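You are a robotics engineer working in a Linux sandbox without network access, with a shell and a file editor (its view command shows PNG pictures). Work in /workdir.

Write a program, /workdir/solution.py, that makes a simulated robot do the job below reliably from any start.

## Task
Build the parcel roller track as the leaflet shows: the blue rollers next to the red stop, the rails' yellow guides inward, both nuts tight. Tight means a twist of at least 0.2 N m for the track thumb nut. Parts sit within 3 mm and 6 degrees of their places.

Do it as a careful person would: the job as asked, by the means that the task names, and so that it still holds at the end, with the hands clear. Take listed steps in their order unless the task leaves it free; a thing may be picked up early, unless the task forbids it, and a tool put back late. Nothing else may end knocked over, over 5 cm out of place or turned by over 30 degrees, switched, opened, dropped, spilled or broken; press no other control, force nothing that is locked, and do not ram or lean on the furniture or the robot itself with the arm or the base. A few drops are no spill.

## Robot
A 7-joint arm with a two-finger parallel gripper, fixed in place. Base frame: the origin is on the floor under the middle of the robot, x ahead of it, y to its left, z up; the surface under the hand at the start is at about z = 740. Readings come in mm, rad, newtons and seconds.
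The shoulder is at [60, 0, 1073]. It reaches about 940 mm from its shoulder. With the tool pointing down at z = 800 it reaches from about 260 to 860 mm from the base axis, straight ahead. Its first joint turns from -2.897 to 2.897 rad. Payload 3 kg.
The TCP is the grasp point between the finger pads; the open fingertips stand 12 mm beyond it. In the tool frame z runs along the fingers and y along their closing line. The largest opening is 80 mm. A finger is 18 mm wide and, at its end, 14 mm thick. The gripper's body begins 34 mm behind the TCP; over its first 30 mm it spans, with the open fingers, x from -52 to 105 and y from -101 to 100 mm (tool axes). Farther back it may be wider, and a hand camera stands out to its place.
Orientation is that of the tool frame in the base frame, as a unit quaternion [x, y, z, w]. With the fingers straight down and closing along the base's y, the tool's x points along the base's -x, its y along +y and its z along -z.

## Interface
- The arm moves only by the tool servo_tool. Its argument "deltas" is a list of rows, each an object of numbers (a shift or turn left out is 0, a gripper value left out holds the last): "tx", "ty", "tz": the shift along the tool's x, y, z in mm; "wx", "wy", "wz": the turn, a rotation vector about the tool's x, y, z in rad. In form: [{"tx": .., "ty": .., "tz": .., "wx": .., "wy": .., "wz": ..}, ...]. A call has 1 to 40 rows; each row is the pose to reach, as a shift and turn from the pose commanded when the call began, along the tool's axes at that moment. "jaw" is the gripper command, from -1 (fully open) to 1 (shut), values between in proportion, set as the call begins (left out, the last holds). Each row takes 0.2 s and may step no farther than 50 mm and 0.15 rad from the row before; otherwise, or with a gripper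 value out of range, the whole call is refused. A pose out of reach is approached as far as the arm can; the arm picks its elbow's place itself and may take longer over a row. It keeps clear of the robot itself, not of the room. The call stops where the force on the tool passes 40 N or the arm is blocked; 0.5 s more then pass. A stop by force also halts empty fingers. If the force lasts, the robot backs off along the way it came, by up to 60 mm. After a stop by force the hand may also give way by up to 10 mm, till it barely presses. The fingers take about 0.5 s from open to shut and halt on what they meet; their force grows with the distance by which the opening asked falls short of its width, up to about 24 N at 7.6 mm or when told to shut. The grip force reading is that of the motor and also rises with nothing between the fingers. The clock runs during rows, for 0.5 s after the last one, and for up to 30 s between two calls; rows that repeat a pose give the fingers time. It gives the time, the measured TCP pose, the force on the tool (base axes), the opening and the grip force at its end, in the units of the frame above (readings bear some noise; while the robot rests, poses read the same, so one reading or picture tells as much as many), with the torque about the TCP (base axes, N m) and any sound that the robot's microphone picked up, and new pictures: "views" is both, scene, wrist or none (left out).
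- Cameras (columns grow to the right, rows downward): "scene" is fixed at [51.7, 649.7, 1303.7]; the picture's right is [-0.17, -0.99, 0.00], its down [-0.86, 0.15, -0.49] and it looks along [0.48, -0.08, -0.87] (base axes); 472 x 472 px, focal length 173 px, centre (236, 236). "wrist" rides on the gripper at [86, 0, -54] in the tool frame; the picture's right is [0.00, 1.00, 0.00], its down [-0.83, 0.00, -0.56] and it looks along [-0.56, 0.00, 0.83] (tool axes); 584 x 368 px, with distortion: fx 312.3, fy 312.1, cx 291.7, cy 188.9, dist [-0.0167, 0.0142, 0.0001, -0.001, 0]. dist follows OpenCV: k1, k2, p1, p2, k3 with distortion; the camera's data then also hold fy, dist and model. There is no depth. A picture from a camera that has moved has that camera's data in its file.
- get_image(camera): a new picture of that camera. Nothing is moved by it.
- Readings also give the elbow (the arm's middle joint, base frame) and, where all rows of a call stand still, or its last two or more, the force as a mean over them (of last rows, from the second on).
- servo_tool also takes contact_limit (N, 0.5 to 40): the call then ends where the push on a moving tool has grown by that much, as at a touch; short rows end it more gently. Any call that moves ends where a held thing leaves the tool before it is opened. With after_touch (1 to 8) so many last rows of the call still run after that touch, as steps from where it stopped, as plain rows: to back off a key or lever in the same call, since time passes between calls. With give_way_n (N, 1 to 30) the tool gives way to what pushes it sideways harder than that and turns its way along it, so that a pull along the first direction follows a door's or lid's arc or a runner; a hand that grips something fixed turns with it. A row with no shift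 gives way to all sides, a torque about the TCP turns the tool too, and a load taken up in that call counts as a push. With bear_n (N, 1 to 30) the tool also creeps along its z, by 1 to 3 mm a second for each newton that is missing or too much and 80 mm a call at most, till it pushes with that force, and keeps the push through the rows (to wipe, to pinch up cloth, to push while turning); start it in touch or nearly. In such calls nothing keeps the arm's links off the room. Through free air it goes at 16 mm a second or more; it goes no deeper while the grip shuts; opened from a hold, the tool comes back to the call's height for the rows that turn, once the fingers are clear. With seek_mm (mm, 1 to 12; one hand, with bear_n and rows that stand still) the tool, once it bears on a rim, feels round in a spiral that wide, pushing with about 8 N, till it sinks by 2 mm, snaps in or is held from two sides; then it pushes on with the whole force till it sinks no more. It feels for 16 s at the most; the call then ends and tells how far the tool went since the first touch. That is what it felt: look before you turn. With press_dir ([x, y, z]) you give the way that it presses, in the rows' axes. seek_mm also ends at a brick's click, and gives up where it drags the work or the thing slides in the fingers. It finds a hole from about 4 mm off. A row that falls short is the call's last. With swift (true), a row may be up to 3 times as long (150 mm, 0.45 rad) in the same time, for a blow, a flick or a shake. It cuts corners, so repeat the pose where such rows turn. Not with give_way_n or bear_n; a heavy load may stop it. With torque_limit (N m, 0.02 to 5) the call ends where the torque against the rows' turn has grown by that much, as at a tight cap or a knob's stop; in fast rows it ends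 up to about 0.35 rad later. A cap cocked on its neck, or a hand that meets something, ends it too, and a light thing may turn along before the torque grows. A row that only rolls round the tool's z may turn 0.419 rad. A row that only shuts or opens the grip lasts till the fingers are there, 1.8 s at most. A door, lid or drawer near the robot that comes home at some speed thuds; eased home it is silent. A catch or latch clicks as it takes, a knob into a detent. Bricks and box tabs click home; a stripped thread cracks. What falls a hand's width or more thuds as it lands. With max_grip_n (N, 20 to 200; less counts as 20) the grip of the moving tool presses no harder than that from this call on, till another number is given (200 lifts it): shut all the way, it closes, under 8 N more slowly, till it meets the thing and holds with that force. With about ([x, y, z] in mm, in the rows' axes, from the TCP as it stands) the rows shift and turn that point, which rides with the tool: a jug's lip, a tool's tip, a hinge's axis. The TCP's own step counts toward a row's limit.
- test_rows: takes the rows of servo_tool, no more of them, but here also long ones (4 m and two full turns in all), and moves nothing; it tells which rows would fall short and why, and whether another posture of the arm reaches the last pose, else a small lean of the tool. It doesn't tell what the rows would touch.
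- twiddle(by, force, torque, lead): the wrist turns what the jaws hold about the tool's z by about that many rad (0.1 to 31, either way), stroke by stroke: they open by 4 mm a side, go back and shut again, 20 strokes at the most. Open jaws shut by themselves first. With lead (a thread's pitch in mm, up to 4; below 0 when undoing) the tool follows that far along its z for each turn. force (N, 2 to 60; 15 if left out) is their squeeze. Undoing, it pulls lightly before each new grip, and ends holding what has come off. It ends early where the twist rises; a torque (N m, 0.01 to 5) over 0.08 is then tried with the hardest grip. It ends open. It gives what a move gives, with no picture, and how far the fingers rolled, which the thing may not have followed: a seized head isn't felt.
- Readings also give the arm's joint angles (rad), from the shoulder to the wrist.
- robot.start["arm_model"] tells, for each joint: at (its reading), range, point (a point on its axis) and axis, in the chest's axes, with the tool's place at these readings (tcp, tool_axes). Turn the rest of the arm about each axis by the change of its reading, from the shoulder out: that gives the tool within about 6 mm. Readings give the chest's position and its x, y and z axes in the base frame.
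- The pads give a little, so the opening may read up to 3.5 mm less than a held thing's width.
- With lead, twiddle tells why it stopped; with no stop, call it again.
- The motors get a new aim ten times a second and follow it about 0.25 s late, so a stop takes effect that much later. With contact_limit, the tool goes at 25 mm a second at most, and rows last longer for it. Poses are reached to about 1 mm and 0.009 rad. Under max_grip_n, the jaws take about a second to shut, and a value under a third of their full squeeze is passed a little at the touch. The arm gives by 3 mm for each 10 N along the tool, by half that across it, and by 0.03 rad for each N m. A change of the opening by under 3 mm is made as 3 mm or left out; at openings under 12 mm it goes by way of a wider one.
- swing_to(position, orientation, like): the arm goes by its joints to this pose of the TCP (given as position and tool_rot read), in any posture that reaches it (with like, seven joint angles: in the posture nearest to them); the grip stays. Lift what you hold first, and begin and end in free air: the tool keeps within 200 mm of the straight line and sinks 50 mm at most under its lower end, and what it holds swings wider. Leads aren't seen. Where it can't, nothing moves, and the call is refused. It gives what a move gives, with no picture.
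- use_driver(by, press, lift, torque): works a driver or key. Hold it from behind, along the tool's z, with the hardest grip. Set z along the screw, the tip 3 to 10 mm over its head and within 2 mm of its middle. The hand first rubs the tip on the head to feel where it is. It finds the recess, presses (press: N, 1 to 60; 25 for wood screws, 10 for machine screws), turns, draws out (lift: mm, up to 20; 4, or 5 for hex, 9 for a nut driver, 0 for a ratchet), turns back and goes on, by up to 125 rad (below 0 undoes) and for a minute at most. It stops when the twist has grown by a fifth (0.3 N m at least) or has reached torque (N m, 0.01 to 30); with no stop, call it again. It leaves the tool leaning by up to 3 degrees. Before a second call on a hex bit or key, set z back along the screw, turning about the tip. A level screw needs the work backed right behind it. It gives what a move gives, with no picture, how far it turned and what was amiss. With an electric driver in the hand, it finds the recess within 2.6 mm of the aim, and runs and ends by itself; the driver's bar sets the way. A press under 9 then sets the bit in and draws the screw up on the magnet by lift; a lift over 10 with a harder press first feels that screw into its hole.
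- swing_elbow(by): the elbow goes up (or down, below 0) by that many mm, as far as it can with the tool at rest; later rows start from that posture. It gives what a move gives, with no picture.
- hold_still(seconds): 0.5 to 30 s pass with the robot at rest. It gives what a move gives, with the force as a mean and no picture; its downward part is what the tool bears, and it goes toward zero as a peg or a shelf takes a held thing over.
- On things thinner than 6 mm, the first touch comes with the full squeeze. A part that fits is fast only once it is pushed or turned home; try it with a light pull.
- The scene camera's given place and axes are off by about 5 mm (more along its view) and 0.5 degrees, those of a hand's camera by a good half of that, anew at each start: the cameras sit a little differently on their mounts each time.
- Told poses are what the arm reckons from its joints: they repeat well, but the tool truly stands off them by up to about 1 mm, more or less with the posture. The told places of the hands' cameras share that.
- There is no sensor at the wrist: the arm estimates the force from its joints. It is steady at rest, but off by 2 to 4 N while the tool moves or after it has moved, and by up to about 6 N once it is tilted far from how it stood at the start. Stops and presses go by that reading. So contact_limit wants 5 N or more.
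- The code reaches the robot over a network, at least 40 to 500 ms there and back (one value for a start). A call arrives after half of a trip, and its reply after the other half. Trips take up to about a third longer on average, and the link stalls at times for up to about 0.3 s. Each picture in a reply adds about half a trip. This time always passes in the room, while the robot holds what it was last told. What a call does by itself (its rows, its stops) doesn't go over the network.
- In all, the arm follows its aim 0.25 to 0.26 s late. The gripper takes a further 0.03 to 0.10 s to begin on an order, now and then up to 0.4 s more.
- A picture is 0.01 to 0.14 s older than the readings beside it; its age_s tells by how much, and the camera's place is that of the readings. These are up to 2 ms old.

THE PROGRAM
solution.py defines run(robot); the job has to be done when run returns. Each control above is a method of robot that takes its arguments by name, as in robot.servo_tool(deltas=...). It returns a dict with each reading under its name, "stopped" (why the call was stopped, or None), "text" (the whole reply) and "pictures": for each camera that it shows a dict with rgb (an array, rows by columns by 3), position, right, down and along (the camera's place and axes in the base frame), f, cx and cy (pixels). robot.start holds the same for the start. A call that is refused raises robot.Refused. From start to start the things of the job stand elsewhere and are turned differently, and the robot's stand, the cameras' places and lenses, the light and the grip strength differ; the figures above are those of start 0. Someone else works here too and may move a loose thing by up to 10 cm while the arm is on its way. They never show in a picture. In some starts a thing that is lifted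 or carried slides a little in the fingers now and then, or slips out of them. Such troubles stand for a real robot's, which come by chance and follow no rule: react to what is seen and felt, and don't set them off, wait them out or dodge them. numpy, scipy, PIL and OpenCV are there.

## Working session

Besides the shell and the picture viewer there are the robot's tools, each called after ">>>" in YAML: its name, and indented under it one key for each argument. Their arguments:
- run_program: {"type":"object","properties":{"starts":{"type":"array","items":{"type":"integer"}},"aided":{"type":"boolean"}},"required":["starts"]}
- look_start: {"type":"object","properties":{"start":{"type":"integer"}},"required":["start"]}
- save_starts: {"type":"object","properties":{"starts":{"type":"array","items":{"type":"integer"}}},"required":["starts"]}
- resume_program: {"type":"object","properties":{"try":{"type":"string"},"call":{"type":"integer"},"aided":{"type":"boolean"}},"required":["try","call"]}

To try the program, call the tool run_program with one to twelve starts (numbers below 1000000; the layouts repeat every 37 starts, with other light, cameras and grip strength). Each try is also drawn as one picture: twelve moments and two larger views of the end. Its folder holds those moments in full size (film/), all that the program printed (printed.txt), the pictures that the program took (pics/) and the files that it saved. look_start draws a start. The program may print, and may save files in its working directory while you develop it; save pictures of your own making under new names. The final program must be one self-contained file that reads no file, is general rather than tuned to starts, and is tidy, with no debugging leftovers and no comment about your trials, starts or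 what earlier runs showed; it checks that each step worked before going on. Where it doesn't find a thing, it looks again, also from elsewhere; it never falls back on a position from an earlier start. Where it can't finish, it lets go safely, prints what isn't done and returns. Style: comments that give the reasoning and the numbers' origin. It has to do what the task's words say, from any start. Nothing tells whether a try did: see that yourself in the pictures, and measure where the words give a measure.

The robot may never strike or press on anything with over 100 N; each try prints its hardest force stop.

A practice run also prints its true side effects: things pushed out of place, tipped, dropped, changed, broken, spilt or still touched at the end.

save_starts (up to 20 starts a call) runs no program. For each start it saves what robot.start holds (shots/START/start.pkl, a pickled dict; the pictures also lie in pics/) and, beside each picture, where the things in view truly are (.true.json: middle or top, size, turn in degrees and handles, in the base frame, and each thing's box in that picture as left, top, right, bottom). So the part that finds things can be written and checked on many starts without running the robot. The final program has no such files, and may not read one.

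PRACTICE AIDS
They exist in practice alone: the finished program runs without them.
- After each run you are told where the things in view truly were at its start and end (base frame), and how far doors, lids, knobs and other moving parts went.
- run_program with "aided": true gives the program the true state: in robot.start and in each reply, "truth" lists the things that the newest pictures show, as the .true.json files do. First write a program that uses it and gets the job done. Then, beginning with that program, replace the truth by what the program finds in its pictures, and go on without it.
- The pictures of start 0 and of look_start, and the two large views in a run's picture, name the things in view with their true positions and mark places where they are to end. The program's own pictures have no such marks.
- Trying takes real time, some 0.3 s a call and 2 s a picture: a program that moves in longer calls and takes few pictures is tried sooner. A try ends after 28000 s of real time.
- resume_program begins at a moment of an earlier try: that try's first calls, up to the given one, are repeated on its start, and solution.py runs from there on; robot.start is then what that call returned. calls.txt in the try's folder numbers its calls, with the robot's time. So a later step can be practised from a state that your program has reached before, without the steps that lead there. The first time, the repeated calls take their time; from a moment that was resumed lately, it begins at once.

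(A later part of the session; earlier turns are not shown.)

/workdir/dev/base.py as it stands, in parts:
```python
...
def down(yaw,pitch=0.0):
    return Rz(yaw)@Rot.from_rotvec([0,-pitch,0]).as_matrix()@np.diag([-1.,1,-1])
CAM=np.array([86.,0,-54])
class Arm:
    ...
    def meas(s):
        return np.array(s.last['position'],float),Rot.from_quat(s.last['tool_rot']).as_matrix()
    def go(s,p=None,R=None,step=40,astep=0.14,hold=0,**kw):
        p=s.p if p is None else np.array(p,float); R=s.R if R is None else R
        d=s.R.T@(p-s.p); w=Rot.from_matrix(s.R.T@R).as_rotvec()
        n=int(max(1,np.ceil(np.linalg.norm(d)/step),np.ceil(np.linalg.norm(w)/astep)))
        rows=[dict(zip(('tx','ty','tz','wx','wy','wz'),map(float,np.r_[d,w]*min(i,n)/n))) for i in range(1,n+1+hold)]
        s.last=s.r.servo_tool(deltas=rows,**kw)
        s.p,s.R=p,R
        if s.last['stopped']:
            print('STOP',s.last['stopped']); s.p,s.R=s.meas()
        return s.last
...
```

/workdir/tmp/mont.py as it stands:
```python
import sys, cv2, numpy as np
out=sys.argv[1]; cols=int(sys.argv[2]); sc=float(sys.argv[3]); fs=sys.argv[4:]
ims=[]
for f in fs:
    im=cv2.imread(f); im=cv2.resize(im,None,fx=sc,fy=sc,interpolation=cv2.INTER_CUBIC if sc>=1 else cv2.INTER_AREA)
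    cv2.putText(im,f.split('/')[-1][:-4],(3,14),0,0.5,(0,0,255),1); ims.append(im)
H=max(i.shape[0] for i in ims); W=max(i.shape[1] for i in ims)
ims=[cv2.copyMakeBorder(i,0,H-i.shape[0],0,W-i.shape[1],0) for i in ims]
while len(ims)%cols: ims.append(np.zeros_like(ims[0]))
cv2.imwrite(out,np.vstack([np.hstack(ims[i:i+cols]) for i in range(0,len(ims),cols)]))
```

View /workdir/tmp/m.png

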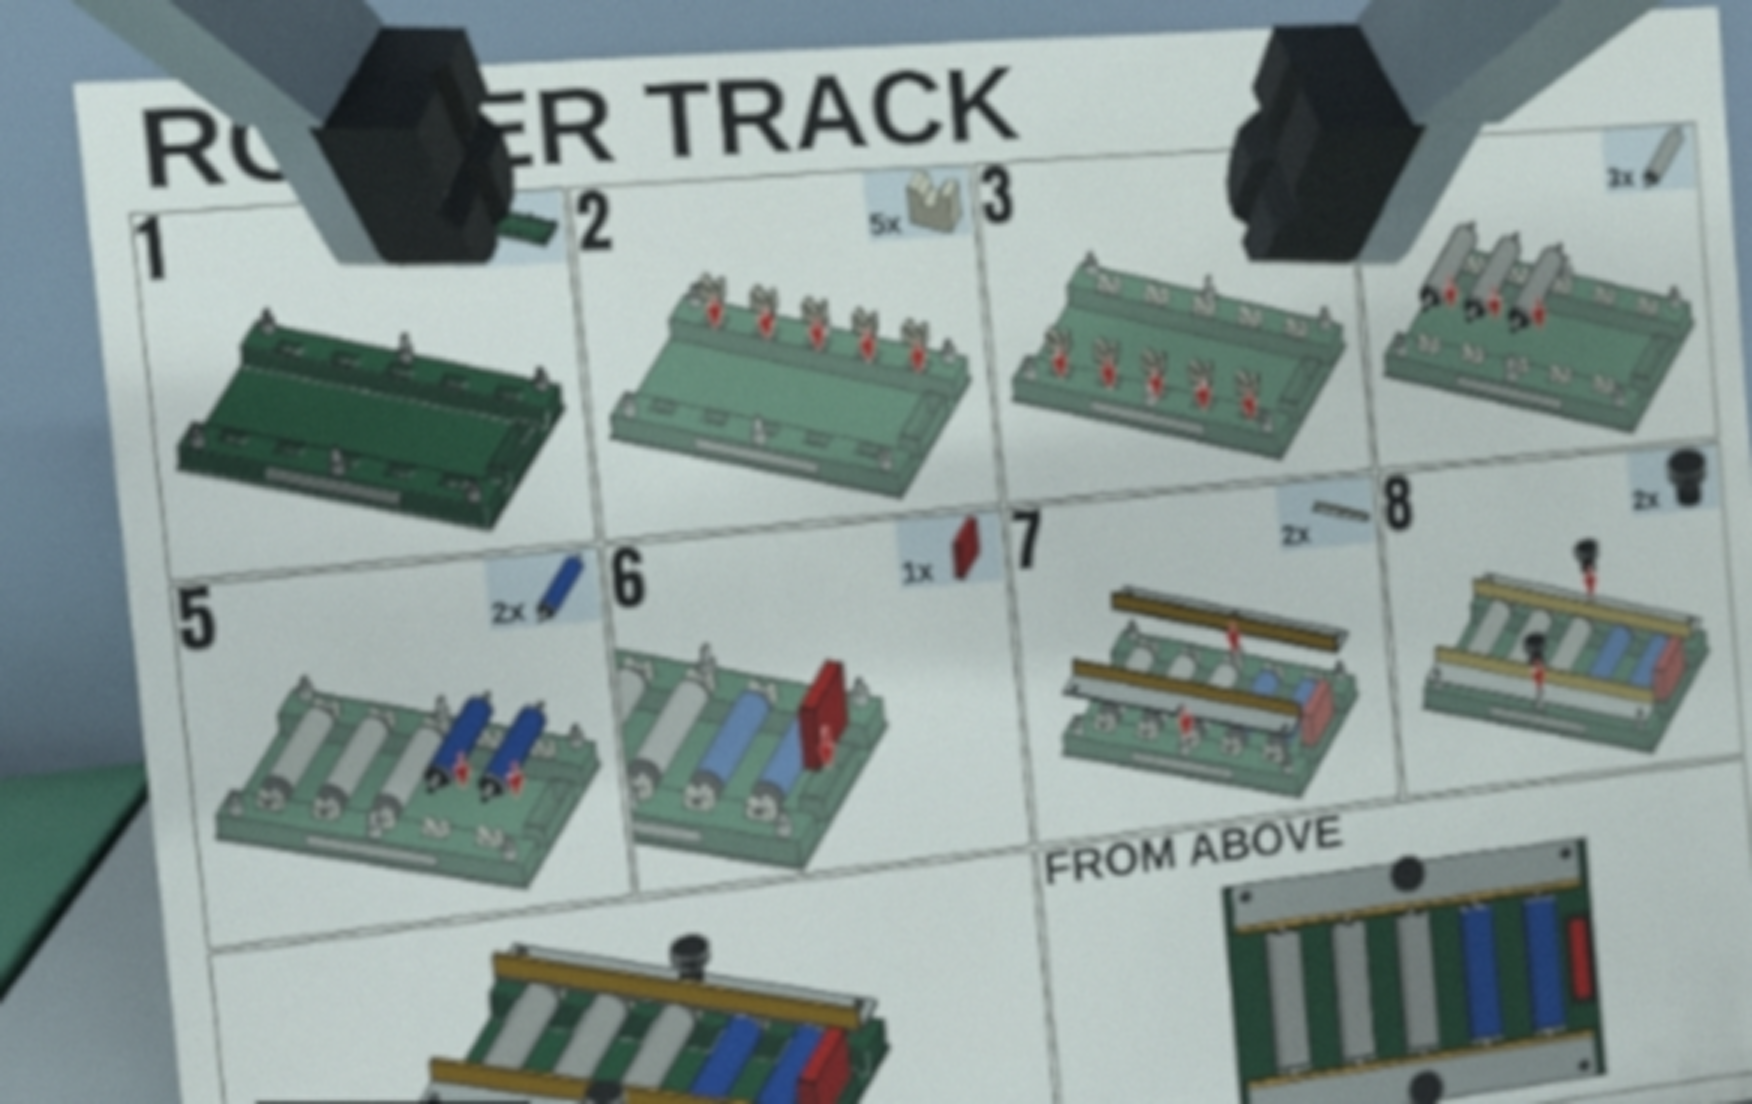

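>>> run_program:
  starts: [0]
  aided: true

```text
start 0: the program ran to its end; ended at 74 s after 40 calls; force stops 0; side effects: none; picture: runs/005_start0/film.png
truly, at the start (base frame, mm): track frame middle [350.0, 570.0, 769.0], turned -43.0 degrees; bearing block middle [310.0, 284.0, 751.0], turned -42.0 degrees; bearing block middle [383.0, 243.0, 751.0], turned -43.0 degrees; bearing block middle [546.0, 221.0, 751.0], turned -63.0 degrees; bearing block middle [335.0, 368.0, 751.0], turned -68.0 degrees; bearing block middle [414.0, 321.0, 751.0], turned -24.0 degrees; bearing block middle [403.0, 211.0, 751.0], turned -54.0 degrees; bearing block middle [505.0, 432.0, 751.0], turned -35.0 degrees; bearing block middle [532.0, 394.0, 751.0], turned -53.0 degrees; bearing block middle [565.0, 427.0, 751.0], turned -65.0 degrees; bearing block middle [429.0, 370.0, 751.0], turned -38.0 degrees; steel roller middle [124.0, 719.0, 759.0], turned 40.0 degrees; steel roller middle [167.0, 755.0, 759.0], turned 40.0 degrees; steel roller middle [253.0, 827.0, 759.0], turned 40.0 degrees; blue brake roller middle [81.0, 683.0, 759.0], turned 40.0 degrees; blue brake roller middle [210.0, 791.0, 759.0], turned 40.0 degrees
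truly, at the end (base frame, mm): track frame middle [350.0, 570.0, 769.0], turned -43.0 degrees; bearing block middle [310.0, 284.0, 751.0], turned -42.0 degrees; bearing block middle [335.0, 368.0, 751.0], turned -68.0 degrees; bearing block middle [414.0, 321.0, 751.0], turned -24.0 degrees; bearing block middle [505.0, 432.0, 751.0], turned -35.0 degrees; bearing block middle [532.0, 394.0, 751.0], turned -53.0 degrees; bearing block middle [565.0, 427.0, 751.0], turned -65.0 degrees; steel roller middle [124.0, 719.0, 759.0], turned 40.0 degrees; steel roller middle [167.0, 755.0, 759.0], turned 40.0 degrees; steel roller middle [253.0, 827.0, 759.0], turned 40.0 degrees; blue brake roller middle [81.0, 683.0, 759.0], turned 40.0 degrees; blue brake roller middle [210.0, 791.0, 759.0], turned 40.0 degrees; guide rail middle [180.0, 449.0, 751.0], turned -52.0 degrees; guide rail middle [237.0, 500.0, 751.0], turned -45.0 degrees; track thumb nut middle [529.0, 625.0, 756.0], turned -31.0 degrees; track thumb nut middle [583.0, 360.0, 756.0], turned -41.0 degrees
f0 [ 323.7  541.8 1003. ] [323.1, 541.3, 1003.5] []
f1 [320.8 538.7 901.9] [320.8, 537.9, 901.8] []
f2 [381.3 540.8 901.9] [381.0, 541.2, 902.0] []
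f3 [318.7 599.2 901.9] [318.7, 599.0, 901.8] []
f4 [379.2 601.3 901.9] [351.4, 600.0, 901.8] []
f5 [431.5 493.6 835.5] [461.6, 554.0, 835.6] []
b0 [421.6 338.2 796.6] [556.5, 430.6, 796.6] []
b1 [431.2 313.4 796.6] [580.0, 419.0, 796.4] []
b2 [320.7 295.9 800.8] [509.0, 332.5, 800.8] []
s0 [481.6 311.6 872. ] [619.2, 450.5, 872.2] []
s1 [518.4 311.6 872. ] [647.1, 474.7, 871.9] []
r0 [157.9 407.9 911.8] [312.5, 309.1, 912.1] []
r1 [226.3 423.7 878.6] [353.4, 365.9, 878.3] []
o0 [121.3 716.7 920.8] [81.4, 516.9, 920.5] []
o1 [133.5 707.7 854.4] [96.5, 518.1, 854.5] []
```

```bash
cd /workdir; ls runs/005_start0 runs/005_start0/pics | tr '\n' ' '; python3 tmp/mont.py tmp/m.png 2 1.5 $(ls runs/005_start0/pics/*wrist.png | head -5 | tail -4)
python3 - <<'E'
s=open('dev/base.py').read()
s=s.replace("""        d=s.R.T@(p-s.p); w=Rot.from_matrix(s.R.T@R).as_rotvec()""","""        p0,R0=s.meas()
        d=R0.T@(p-p0); w=Rot.from_matrix(R0.T@R).as_rotvec()""")
s=s.replace("""        if s.last['stopped']:
            print('STOP',s.last['stopped']); s.p,s.R=s.meas()""","""        if s.last['stopped'] or 'reach' in s.last['text']:
            print('STOP',s.last['stopped'],[l for l in s.last['text'].split('\\n') if 'reach' in l]); s.p,s.R=s.meas()""")
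open('dev/base.py','w').write(s)
E
cat dev/base.py > solution.py; cat >> solution.py <<'E'
def run(robot):
    a=Arm(robot)
    def view(target,yaw,dist,pitch=0,name=None):
        R=down(np.radians(yaw),np.radians(pitch))
        along=R@np.array([-0.56,0,0.83])
        c=np.array(target,float)-along*dist
        p=c-R@CAM
        a.go([a.p[0],a.p[1],max(a.p[2],880)],views='none')
        a.go([p[0],p[1],max(p[2],880)],R,views='none')
        r=a.go(p,R,hold=2,views='wrist')
        print(name,p.round(1),r['position'],[l for l in r['text'].split('\n') if 'reach' in l])
        pickle.dump(r,open(name+'.pkl','wb'))
    view([430,495,765],-43,150,0,'f5')
    view([414,321,751],66,120,0,'b0')
    view([414,321,751],-24,120,0,'b1')
    view([310,284,751],48,125,0,'b2')
    view([530,330,760],45,200,0,'s0')
    view([530,330,760],135,200,0,'s1')
    view([200,470,750],45,260,0,'r0')
    view([200,470,750],135,220,0,'r1')
    view([167,755,759],40,260,0,'o0')
    view([124,719,759],130,180,0,'o1')
    a.go([300,500,1000],down(0.7),views='wrist')
E
```

```text
runs/005_start0: b0.pkl b1.pkl b2.pkl calls.txt f0.pkl f1.pkl f2.pkl f3.pkl f4.pkl f5.pkl film film.png o0.pkl o1.pkl pics printed.txt r0.pkl r1.pkl s0.pkl s1.pkl solution.py  runs/005_start0/pics: 000_scene.json 000_scene.png 000_wrist.json 000_wrist.png 003_wrist.json 003_wrist.png 004_wrist.json 004_wrist.png 008_wrist.json 008_wrist.png 013_wrist.json 013_wrist.png 016_wrist.json 016_wrist.png 020_wrist.json 020_wrist.png 024_wrist.json 024_wrist.png 026_wrist.json 026_wrist.png 030_wrist.json 030_wrist.png 033_wrist.json 033_wrist.png 037_wrist.json 037_wrist.png 041_wrist.json 041_wrist.png 045_wrist.json 045_wrist.png 049_wrist.json 049_wrist.png 050_wrist.json 050_wrist.png 052_wrist.json 052_wrist.png 
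```

View /workdir/tmp/m.png

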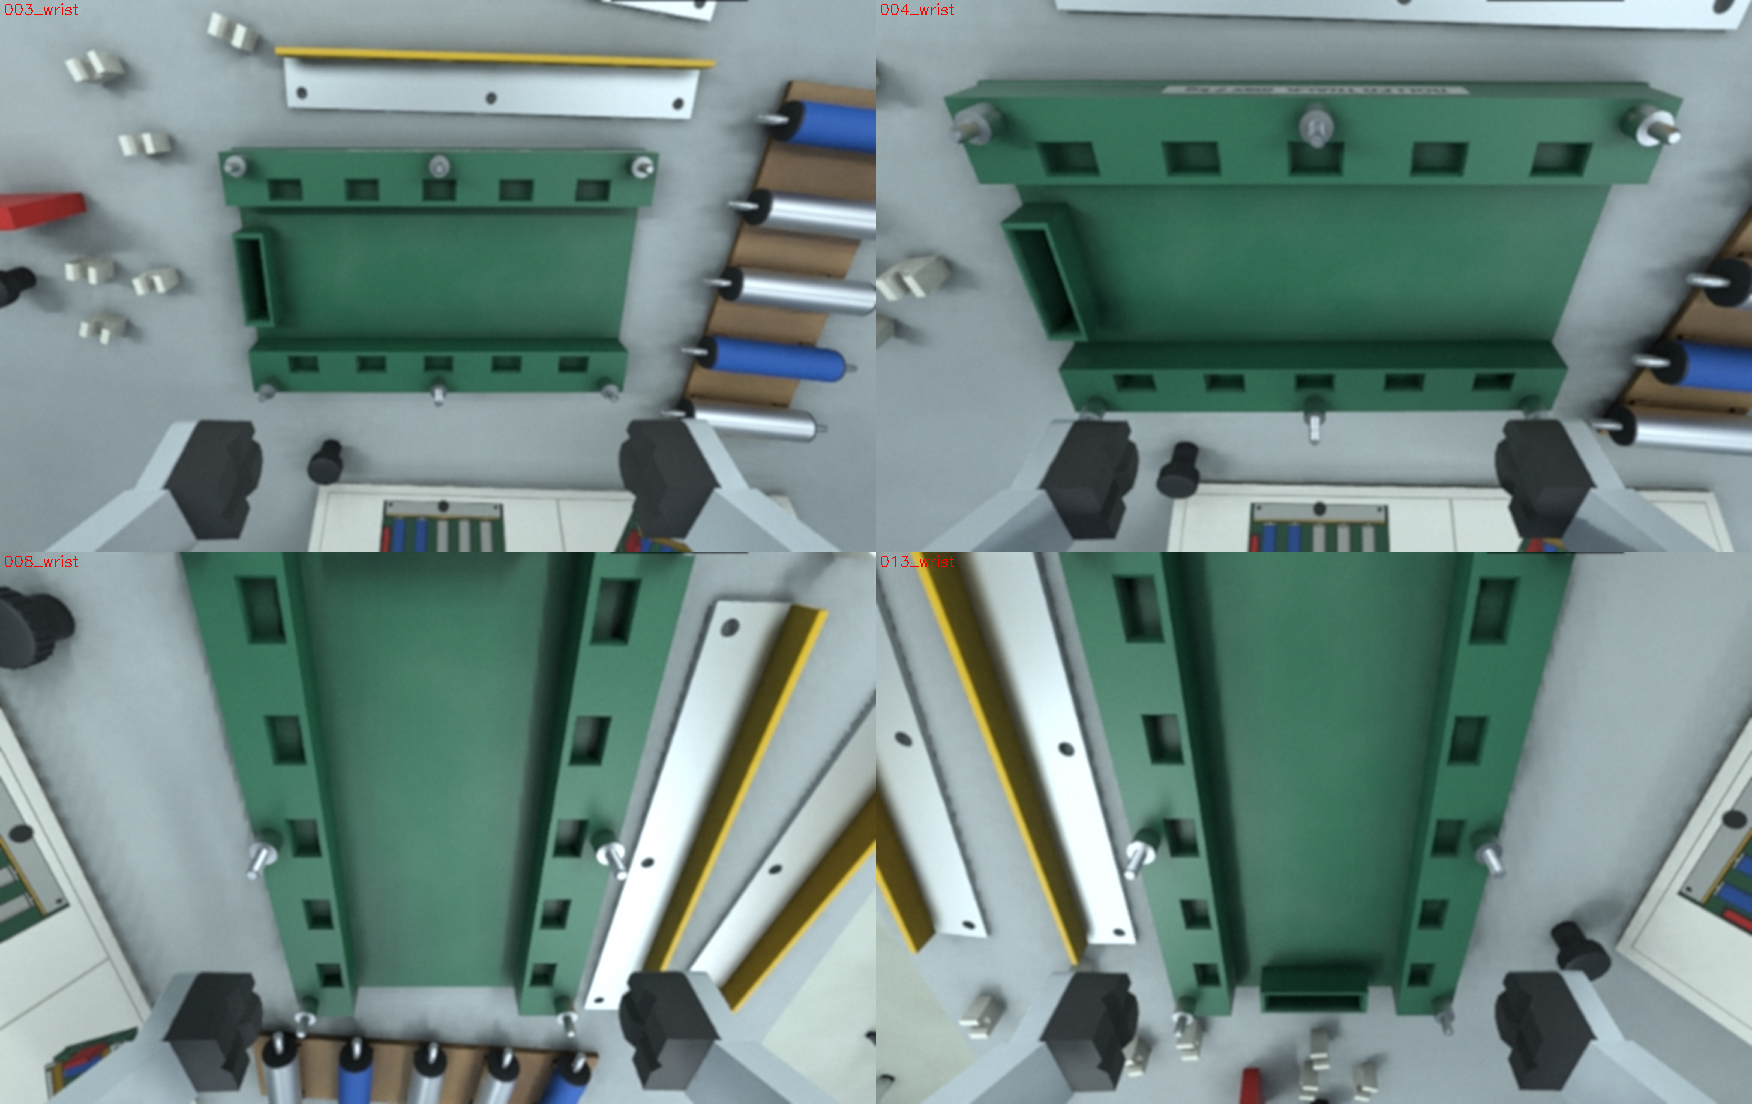

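>>> run_program:
  starts: [0]
  aided: true

```text
start 0: the program ran to its end; ended at 53 s after 31 calls; force stops 0; side effects: none; picture: runs/006_start0/film.png
truly, at the start (base frame, mm): track frame middle [350.0, 570.0, 769.0], turned -43.0 degrees; bearing block middle [310.0, 284.0, 751.0], turned -42.0 degrees; bearing block middle [383.0, 243.0, 751.0], turned -43.0 degrees; bearing block middle [546.0, 221.0, 751.0], turned -63.0 degrees; bearing block middle [335.0, 368.0, 751.0], turned -68.0 degrees; bearing block middle [414.0, 321.0, 751.0], turned -24.0 degrees; bearing block middle [403.0, 211.0, 751.0], turned -54.0 degrees; bearing block middle [505.0, 432.0, 751.0], turned -35.0 degrees; bearing block middle [532.0, 394.0, 751.0], turned -53.0 degrees; bearing block middle [565.0, 427.0, 751.0], turned -65.0 degrees; bearing block middle [429.0, 370.0, 751.0], turned -38.0 degrees; steel roller middle [124.0, 719.0, 759.0], turned 40.0 degrees; steel roller middle [167.0, 755.0, 759.0], turned 40.0 degrees; steel roller middle [253.0, 827.0, 759.0], turned 40.0 degrees; blue brake roller middle [81.0, 683.0, 759.0], turned 40.0 degrees; blue brake roller middle [210.0, 791.0, 759.0], turned 40.0 degrees
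truly, at the end (base frame, mm): track frame middle [350.0, 570.0, 769.0], turned -43.0 degrees; bearing block middle [310.0, 284.0, 751.0], turned -42.0 degrees; bearing block middle [335.0, 368.0, 751.0], turned -68.0 degrees; bearing block middle [397.0, 271.0, 751.0], turned -28.0 degrees; bearing block middle [505.0, 432.0, 751.0], turned -35.0 degrees; bearing block middle [532.0, 394.0, 751.0], turned -53.0 degrees; bearing block middle [565.0, 427.0, 751.0], turned -65.0 degrees; bearing block middle [429.0, 370.0, 751.0], turned -38.0 degrees; steel roller middle [124.0, 719.0, 759.0], turned 40.0 degrees; steel roller middle [167.0, 755.0, 759.0], turned 40.0 degrees; steel roller middle [253.0, 827.0, 759.0], turned 40.0 degrees; blue brake roller middle [81.0, 683.0, 759.0], turned 40.0 degrees; blue brake roller middle [210.0, 791.0, 759.0], turned 40.0 degrees; guide rail middle [180.0, 449.0, 751.0], turned -52.0 degrees; guide rail middle [237.0, 500.0, 751.0], turned -45.0 degrees; red end stop middle [522.0, 339.0, 771.0], turned 49.0 degrees
f5 [431.5 493.6 835.5] [431.7, 493.0, 835.8] []
b0 [421.6 338.2 796.6] [421.6, 338.0, 796.4] []
b1 [431.2 313.4 796.6] [431.0, 313.2, 796.4] []
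b2 [320.7 295.9 800.8] [320.4, 296.7, 801.5] []
s0 [511.6 311.6 872. ] [511.3, 311.9, 872.0] []
s1 [548.4 311.6 872. ] [548.6, 311.7, 872.1] []
r0 [157.9 427.9 911.8] [158.1, 427.9, 912.0] []
r1 [226.3 443.7 878.6] [226.9, 443.8, 878.6] []
o0 [121.3 716.7 920.8] [121.3, 716.2, 921.4] []
o1 [133.5 707.7 854.4] [133.4, 707.7, 854.7] []
```

```bash
cd /workdir; python3 tmp/mont.py tmp/m.png 2 1.5 $(ls runs/006_start0/pics/*wrist.png | head -7 | tail -6); python3 tmp/mont.py tmp/m2.png 2 1.5 $(ls runs/006_start0/pics/*wrist.png | head -11 | tail -4); python3 - <<'E'
import pickle
for n in ('f5','b0','b1','b2','s0','r0'):
    r=pickle.load(open(f'runs/006_start0/{n}.pkl','rb'))
    print(n,[ (t['name'][:7],t['centre'],t['yaw']) for t in r['truth'] if t['name'][:3] in ('bea','red')][:20])
print(r['truth'])
print(r.keys())
E
```

```text
f5 [('bearing', [310.0, 284.0, 751.0], -42.0), ('bearing', [383.0, 243.0, 751.0], -43.0), ('bearing', [335.0, 368.0, 751.0], -68.0), ('bearing', [414.0, 321.0, 751.0], -24.0), ('bearing', [403.0, 211.0, 751.0], -54.0), ('bearing', [505.0, 432.0, 751.0], -35.0), ('bearing', [532.0, 394.0, 751.0], -53.0), ('bearing', [565.0, 427.0, 751.0], -65.0), ('bearing', [429.0, 370.0, 751.0], -38.0)]
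b0 [('bearing', [310.0, 284.0, 751.0], -42.0), ('bearing', [335.0, 368.0, 751.0], -68.0), ('bearing', [397.0, 271.0, 751.0], -28.0), ('bearing', [505.0, 432.0, 751.0], -35.0), ('bearing', [532.0, 394.0, 751.0], -53.0), ('bearing', [565.0, 427.0, 751.0], -65.0), ('bearing', [429.0, 370.0, 751.0], -38.0), ('red end', [522.0, 339.0, 771.0], 49.0)]
b1 [('bearing', [310.0, 284.0, 751.0], -42.0), ('bearing', [383.0, 243.0, 751.0], -43.0), ('bearing', [546.0, 221.0, 751.0], -63.0), ('bearing', [335.0, 368.0, 751.0], -68.0), ('bearing', [397.0, 271.0, 751.0], -28.0), ('bearing', [403.0, 211.0, 751.0], -54.0), ('bearing', [505.0, 432.0, 751.0], -35.0), ('bearing', [532.0, 394.0, 751.0], -53.0), ('bearing', [565.0, 427.0, 751.0], -65.0), ('bearing', [429.0, 370.0, 751.0], -38.0)]
b2 [('bearing', [310.0, 284.0, 751.0], -42.0), ('bearing', [383.0, 243.0, 751.0], -43.0), ('bearing', [335.0, 368.0, 751.0], -68.0), ('bearing', [397.0, 271.0, 751.0], -28.0), ('bearing', [403.0, 211.0, 751.0], -54.0), ('bearing', [429.0, 370.0, 751.0], -38.0), ('red end', [522.0, 339.0, 771.0], 49.0)]
s0 [('bearing', [310.0, 284.0, 751.0], -42.0), ('bearing', [546.0, 221.0, 751.0], -63.0), ('bearing', [335.0, 368.0, 751.0], -68.0), ('bearing', [397.0, 271.0, 751.0], -28.0), ('bearing', [505.0, 432.0, 751.0], -35.0), ('bearing', [532.0, 394.0, 751.0], -53.0), ('bearing', [565.0, 427.0, 751.0], -65.0), ('bearing', [429.0, 370.0, 751.0], -38.0)]
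r0 [('bearing', [310.0, 284.0, 751.0], -42.0), ('bearing', [335.0, 368.0, 751.0], -68.0), ('bearing', [397.0, 271.0, 751.0], -28.0), ('bearing', [505.0, 432.0, 751.0], -35.0), ('bearing', [532.0, 394.0, 751.0], -53.0), ('bearing', [565.0, 427.0, 751.0], -65.0), ('bearing', [429.0, 370.0, 751.0], -38.0), ('red end', [522.0, 339.0, 771.0], 49.0)]
[{'name': 'track frame', 'centre': [350.0, 570.0, 769.0], 'size': [284.0, 178.0, 58.0], 'yaw': -43.0, 'tilt': 0, 'foot_top_z': [740.0, 798.0]}, {'name': 'bearing block', 'centre': [310.0, 284.0, 751.0], 'size': [20.0, 12.0, 22.0], 'yaw': -42.0, 'tilt': 0, 'foot_top_z': [740.0, 762.0]}, {'name': 'bearing block', 'centre': [335.0, 368.0, 751.0], 'size': [20.0, 12.0, 22.0], 'yaw': -68.0, 'tilt': 0, 'foot_top_z': [740.0, 762.0]}, {'name': 'bearing block', 'centre': [397.0, 271.0, 751.0], 'size': [20.0, 12.0, 22.0], 'yaw': -28.0, 'tilt': 0, 'foot_top_z': [740.0, 762.0]}, {'name': 'bearing block', 'centre': [505.0, 432.0, 751.0], 'size': [20.0, 12.0, 22.0], 'yaw': -35.0, 'tilt': 0, 'foot_top_z': [740.0, 762.0]}, {'name': 'bearing block', 'centre': [532.0, 394.0, 751.0], 'size': [20.0, 12.0, 22.0], 'yaw': -53.0, 'tilt': 0, 'foot_top_z': [740.0, 762.0]}, {'name': 'bearing block', 'centre': [565.0, 427.0, 751.0], 'size': [20.0, 12.0, 22.0], 'yaw': -65.0, 'tilt': 0, 'foot_top_z': [740.0, 762.0]}, {'name': 'bearing block', 'centre': [429.0, 370.0, 751.0], 'size': [20.0, 12.0, 22.0], 'yaw': -38.0, 'tilt': 0, 'foot_top_z': [740.0, 762.0]}, {'name': 'steel roller', 'centre': [124.0, 719.0, 759.0], 'size': [26.0, 139.0, 26.0], 'yaw': 40.0, 'tilt': 0, 'foot_top_z': [746.0, 772.0]}, {'name': 'steel roller', 'centre': [167.0, 755.0, 759.0], 'size': [26.0, 139.0, 26.0], 'yaw': 40.0, 'tilt': 0, 'foot_top_z': [746.0, 772.0]}, {'name': 'steel roller',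 'centre': [253.0, 827.0, 759.0], 'size': [26.0, 139.0, 26.0], 'yaw': 40.0, 'tilt': 0, 'foot_top_z': [746.0, 772.0]}, {'name': 'blue brake roller', 'centre': [81.0, 683.0, 759.0], 'size': [26.0, 139.0, 26.0], 'yaw': 40.0, 'tilt': 0, 'foot_top_z': [746.0, 772.0]}, {'name': 'blue brake roller', 'centre': [210.0, 791.0, 759.0], 'size': [26.0, 139.0, 26.0], 'yaw': 40.0, 'tilt': 0, 'foot_top_z': [746.0, 772.0]}, {'name': 'guide rail', 'centre': [180.0, 449.0, 751.0], 'size': [270.0, 34.0, 22.0], 'yaw': -52.0, 'tilt': 0, 'foot_top_z': [740.0, 762.0]}, {'name': 'guide rail', 'centre': [237.0, 500.0, 751.0], 'size': [270.0, 34.0, 22.0], 'yaw': -45.0, 'tilt': 0, 'foot_top_z': [740.0, 762.0]}, {'name': 'red end stop', 'centre': [522.0, 339.0, 771.0], 'size': [14.0, 60.0, 63.0], 'yaw': 49.0, 'tilt': 0, 'foot_top_z': [740.0, 803.0]}]
dict_keys(['stopped', 'text', 'time_s', 'position', 'tool_rot', 'contact_force', 'mean force', 'moment', 'width', 'grasp_force', 'joint angles', 'elbow', "joints allow a turn about the tool's z of", 'chest position', 'chest axes', 'truth', 'pictures'])
```

View /workdir/tmp/m.png

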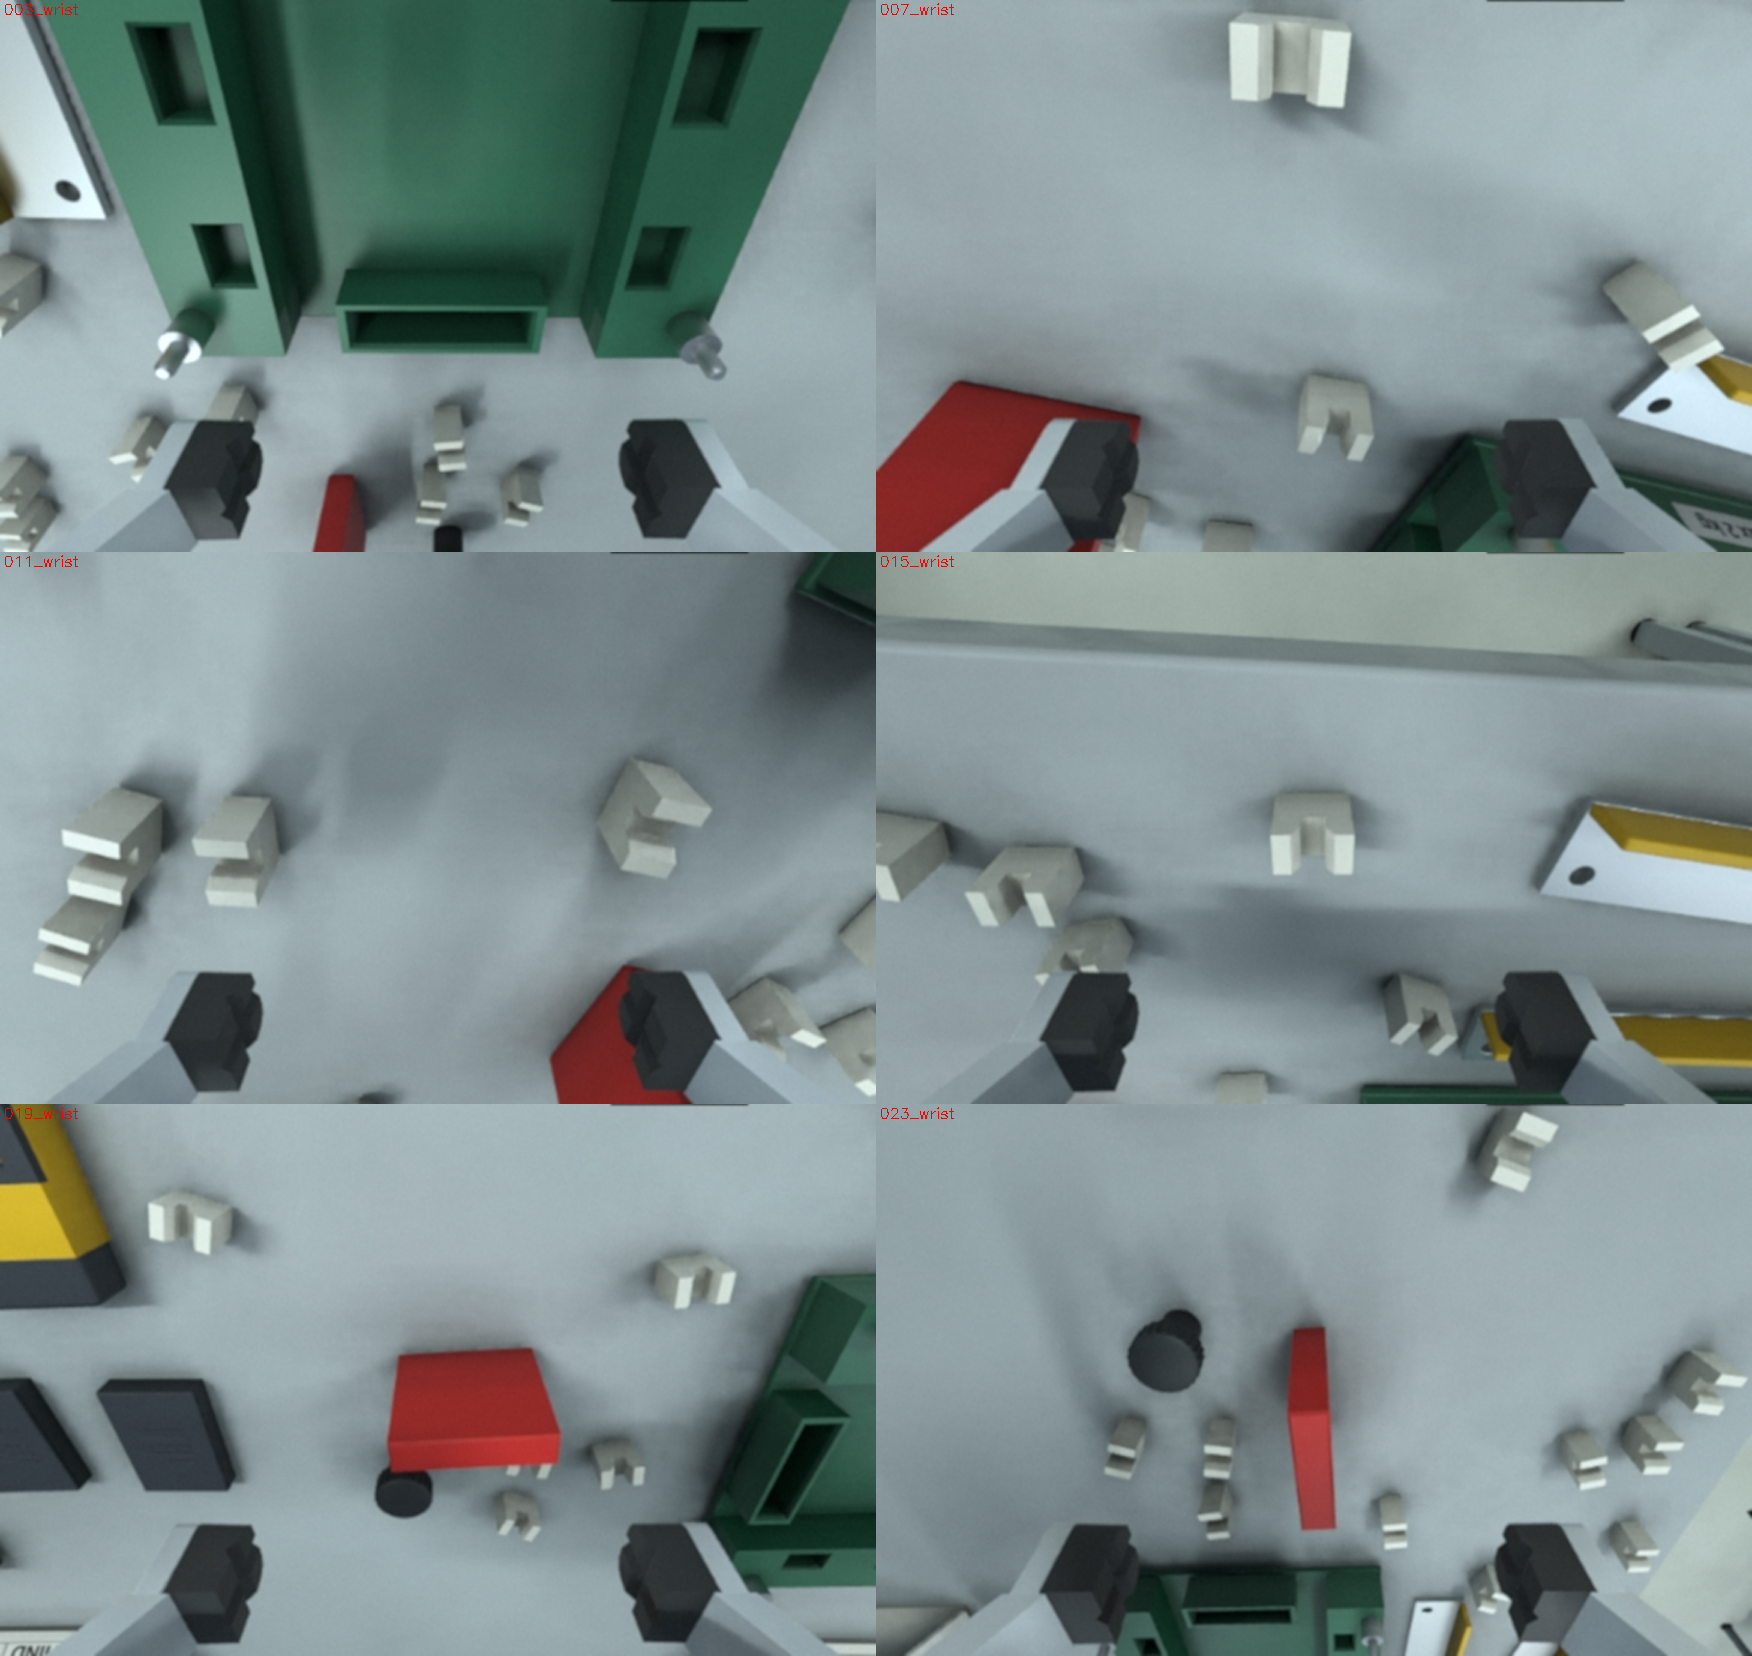

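View /workdir/tmp/m2.png

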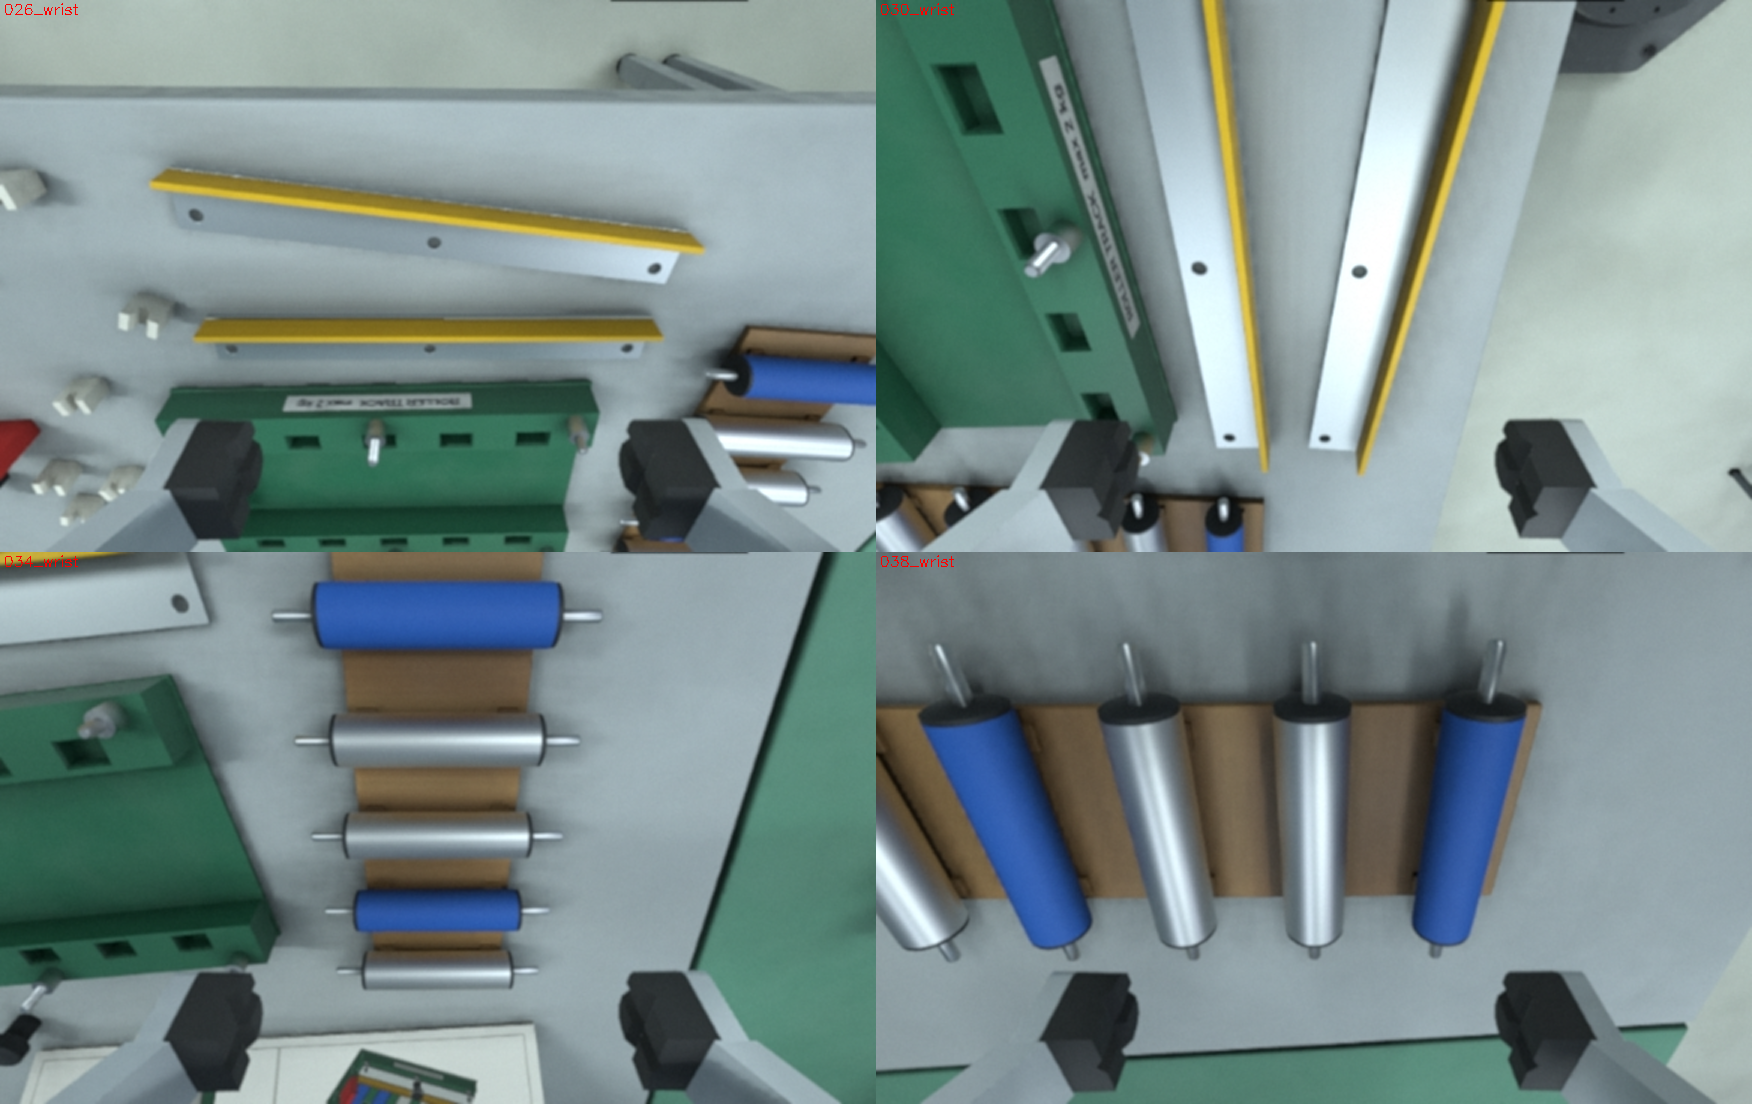

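```bash
cd /workdir; cat > dev/geo.py <<'E'
import numpy as np, cv2, pickle
from scipy.spatial.transform import Rotation as Rot
def Rz(a):
    c,s=np.cos(a),np.sin(a); return np.array([[c,-s,0],[s,c,0],[0,0,1.]])
class V:
    def __init__(s,r,corr=np.zeros(6)):
        p=r['pictures']['wrist']; s.rgb=p['rgb']; s.p0=np.array(p['position'],float)
        M=np.array([p['right'],p['down'],p['along']]).T
        u,_,vt=np.linalg.svd(M); s.R0=u@vt
        s.f=np.array([p['f'],p['fy']]); s.c=np.array([p['cx'],p['cy']]); s.d=np.array(p['dist']); s.set(corr); s.r=r
    def set(s,corr):
        s.p=s.p0+s.R0@corr[:3]; s.R=s.R0@Rot.from_rotvec(corr[3:]).as_matrix()
    def proj(s,P):
        q=(np.asarray(P,float)-s.p)@s.R; x=q[...,0]/q[...,2]; y=q[...,1]/q[...,2]; r2=x*x+y*y
        k1,k2,p1,p2,k3=s.d; g=1+k1*r2+k2*r2*r2
        return np.stack([x*g+2*p1*x*y+p2*(r2+2*x*x),y*g+p1*(r2+2*y*y)+2*p2*x*y],-1)*s.f+s.c
    def ray(s,uv):
        K=np.array([[s.f[0],0,s.c[0]],[0,s.f[1],s.c[1]],[0,0,1]])
        n=cv2.undistortPoints(np.array(uv,float).reshape(-1,1,2),K,s.d).reshape(-1,2)
        return np.c_[n,np.ones(len(n))]@s.R.T
    def hit(s,uv,z):
        r=s.ray(uv); return s.p+r*((z-s.p[2])/r[:,2])[:,None]
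def load(f,corr=np.zeros(6)): return V(pickle.load(open(f,'rb')),corr)
def ortho(v,o,ex,ey,xr,yr,sc,grid=10):
    X,Y=np.meshgrid(np.arange(xr[0],xr[1],1/sc),np.arange(yr[1],yr[0],-1/sc))
    uv=v.proj(np.array(o)+X[...,None]*ex+Y[...,None]*ey).astype('f4')
    im=cv2.remap(v.rgb[:,:,::-1].copy(),uv[...,0],uv[...,1],cv2.INTER_CUBIC)
    for x in range(int(np.ceil(xr[0]/grid))*grid,int(xr[1]),grid):
        u=int((x-xr[0])*sc); cv2.line(im,(u,0),(u,6),(0,0,255)); cv2.putText(im,str(x),(u-8,17),0,0.35,(0,0,255))
        for y in range(int(np.ceil(yr[0]/grid))*grid,int(yr[1]),grid):
            w=int((yr[1]-y)*sc); cv2.circle(im,(u,w),1,(0,0,255),-1); cv2.putText(im,str(y),(0,w+4),0,0.35,(0,0,255))
    return im
def tri(vs,uvs):
    A=np.zeros((3,3)); b=np.zeros(3)
    for v,uv in zip(vs,uvs):
        r=v.ray(uv)[0]; r/=np.linalg.norm(r); M=np.eye(3)-np.outer(r,r); A+=M; b+=M@v.p
    P=np.linalg.solve(A,b); return P,[np.round(v.proj(P)-uv,1) for v,uv in zip(vs,uvs)]
E
cat > tmp/q.py <<'E'
import sys; sys.path.insert(0,'dev')
from geo import *
from scipy.optimize import least_squares
vs=[load(f'runs/005_start0/f{i}.pkl') for i in range(4)]+[load('runs/006_start0/f5.pkl')]
R=Rz(np.radians(-43)); o=np.array([350,570,0])
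def T(*a):
    P,e=tri([vs[i] for i,_,_ in a],[np.array([u,v])/1.5-0.17 for _,u,v in a]); print(((P-o)@R).round(1),e)
T((0,220,152),(1,945-876,97))
T((0,659,152),(1,1683-876,98))
T((0,230,206),(1,980-876,183),(3,1232-876,1015-552),(4,286,354))
T((0,250,352),(1,1060-876,369),(3,1398-876,1015-552),(4,596,357))
T((0,234,233),(1,1002-876,222),(3,1262-876,1011-552),(4,342,352))
T((0,269,233),(1,1055-876,222),(3,1260-876,993-552),(4,336,305))
T((0,439,167),(1,1318-876,136),(2,621,875-552),(3,1130-876,875-552))
T((0,438,401),(1,1315-876,439),(2,253,875-552),(3,1499-876,873-552))
T((1,1675-876,137),(2,573,1031-552),(0,648,168))
T((1,958-876,136),(3,1178-876,1031-552),(4,163,372))
ims=[ortho(vs[i],o+[0,0,768],R[:,0],R[:,1],(-10,150),(-100,100),4) for i in (0,1,4)]
cv2.imwrite('tmp/m.png',np.hstack(ims))
E
python3 tmp/q.py
```

```text
[138.2 -89.7 770.5] [array([-0.3, -0.4]), array([0.6, 0.6])]
[-139.6  -89.1  771.1] [array([ 0.1, -0.1]), array([-0.2,  0.2])]
[139.8 -54.3 767.4] [array([-1.7,  0.3]), array([2.7, 0.8]), array([-0.7, -0.2]), array([-0.4, -0.2])]
[140.6  54.5 767.2] [array([-0.8,  0.5]), array([0.4, 0.6]), array([-0.5, -0.2]), array([-0.8, -1.1])]
[140.5 -35.  764.5] [array([-1. ,  0.6]), array([0.8, 0.1]), array([-0.7,  0.3]), array([ 0.1, -1.6])]
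[116.7 -34.9 766.9] [array([-1.8,  1.2]), array([-0.9,  1.7]), array([-1. , -1.2]), array([-2. , -3.5])]
[-4.000e-01 -8.160e+01  7.952e+02] [array([0.2, 0.7]), array([-1.4,  1.4]), array([ 0.3, -0.4]), array([-1.8, -1.1])]
[  0.   80.  794.6] [array([0.6, 1.5]), array([-0.1,  0.2]), array([ 1. , -1.1]), array([-1.4, -0.3])]
[-125.7  -81.2  790.9] [array([-2.9, -1.4]), array([-0.6,  1.4]), array([ 0.5, -0.1])]
[125.4 -81.4 789.7] [array([-0.1, -0.4]), array([-0.1,  1. ]), array([ 0.9, -1.8])]
```

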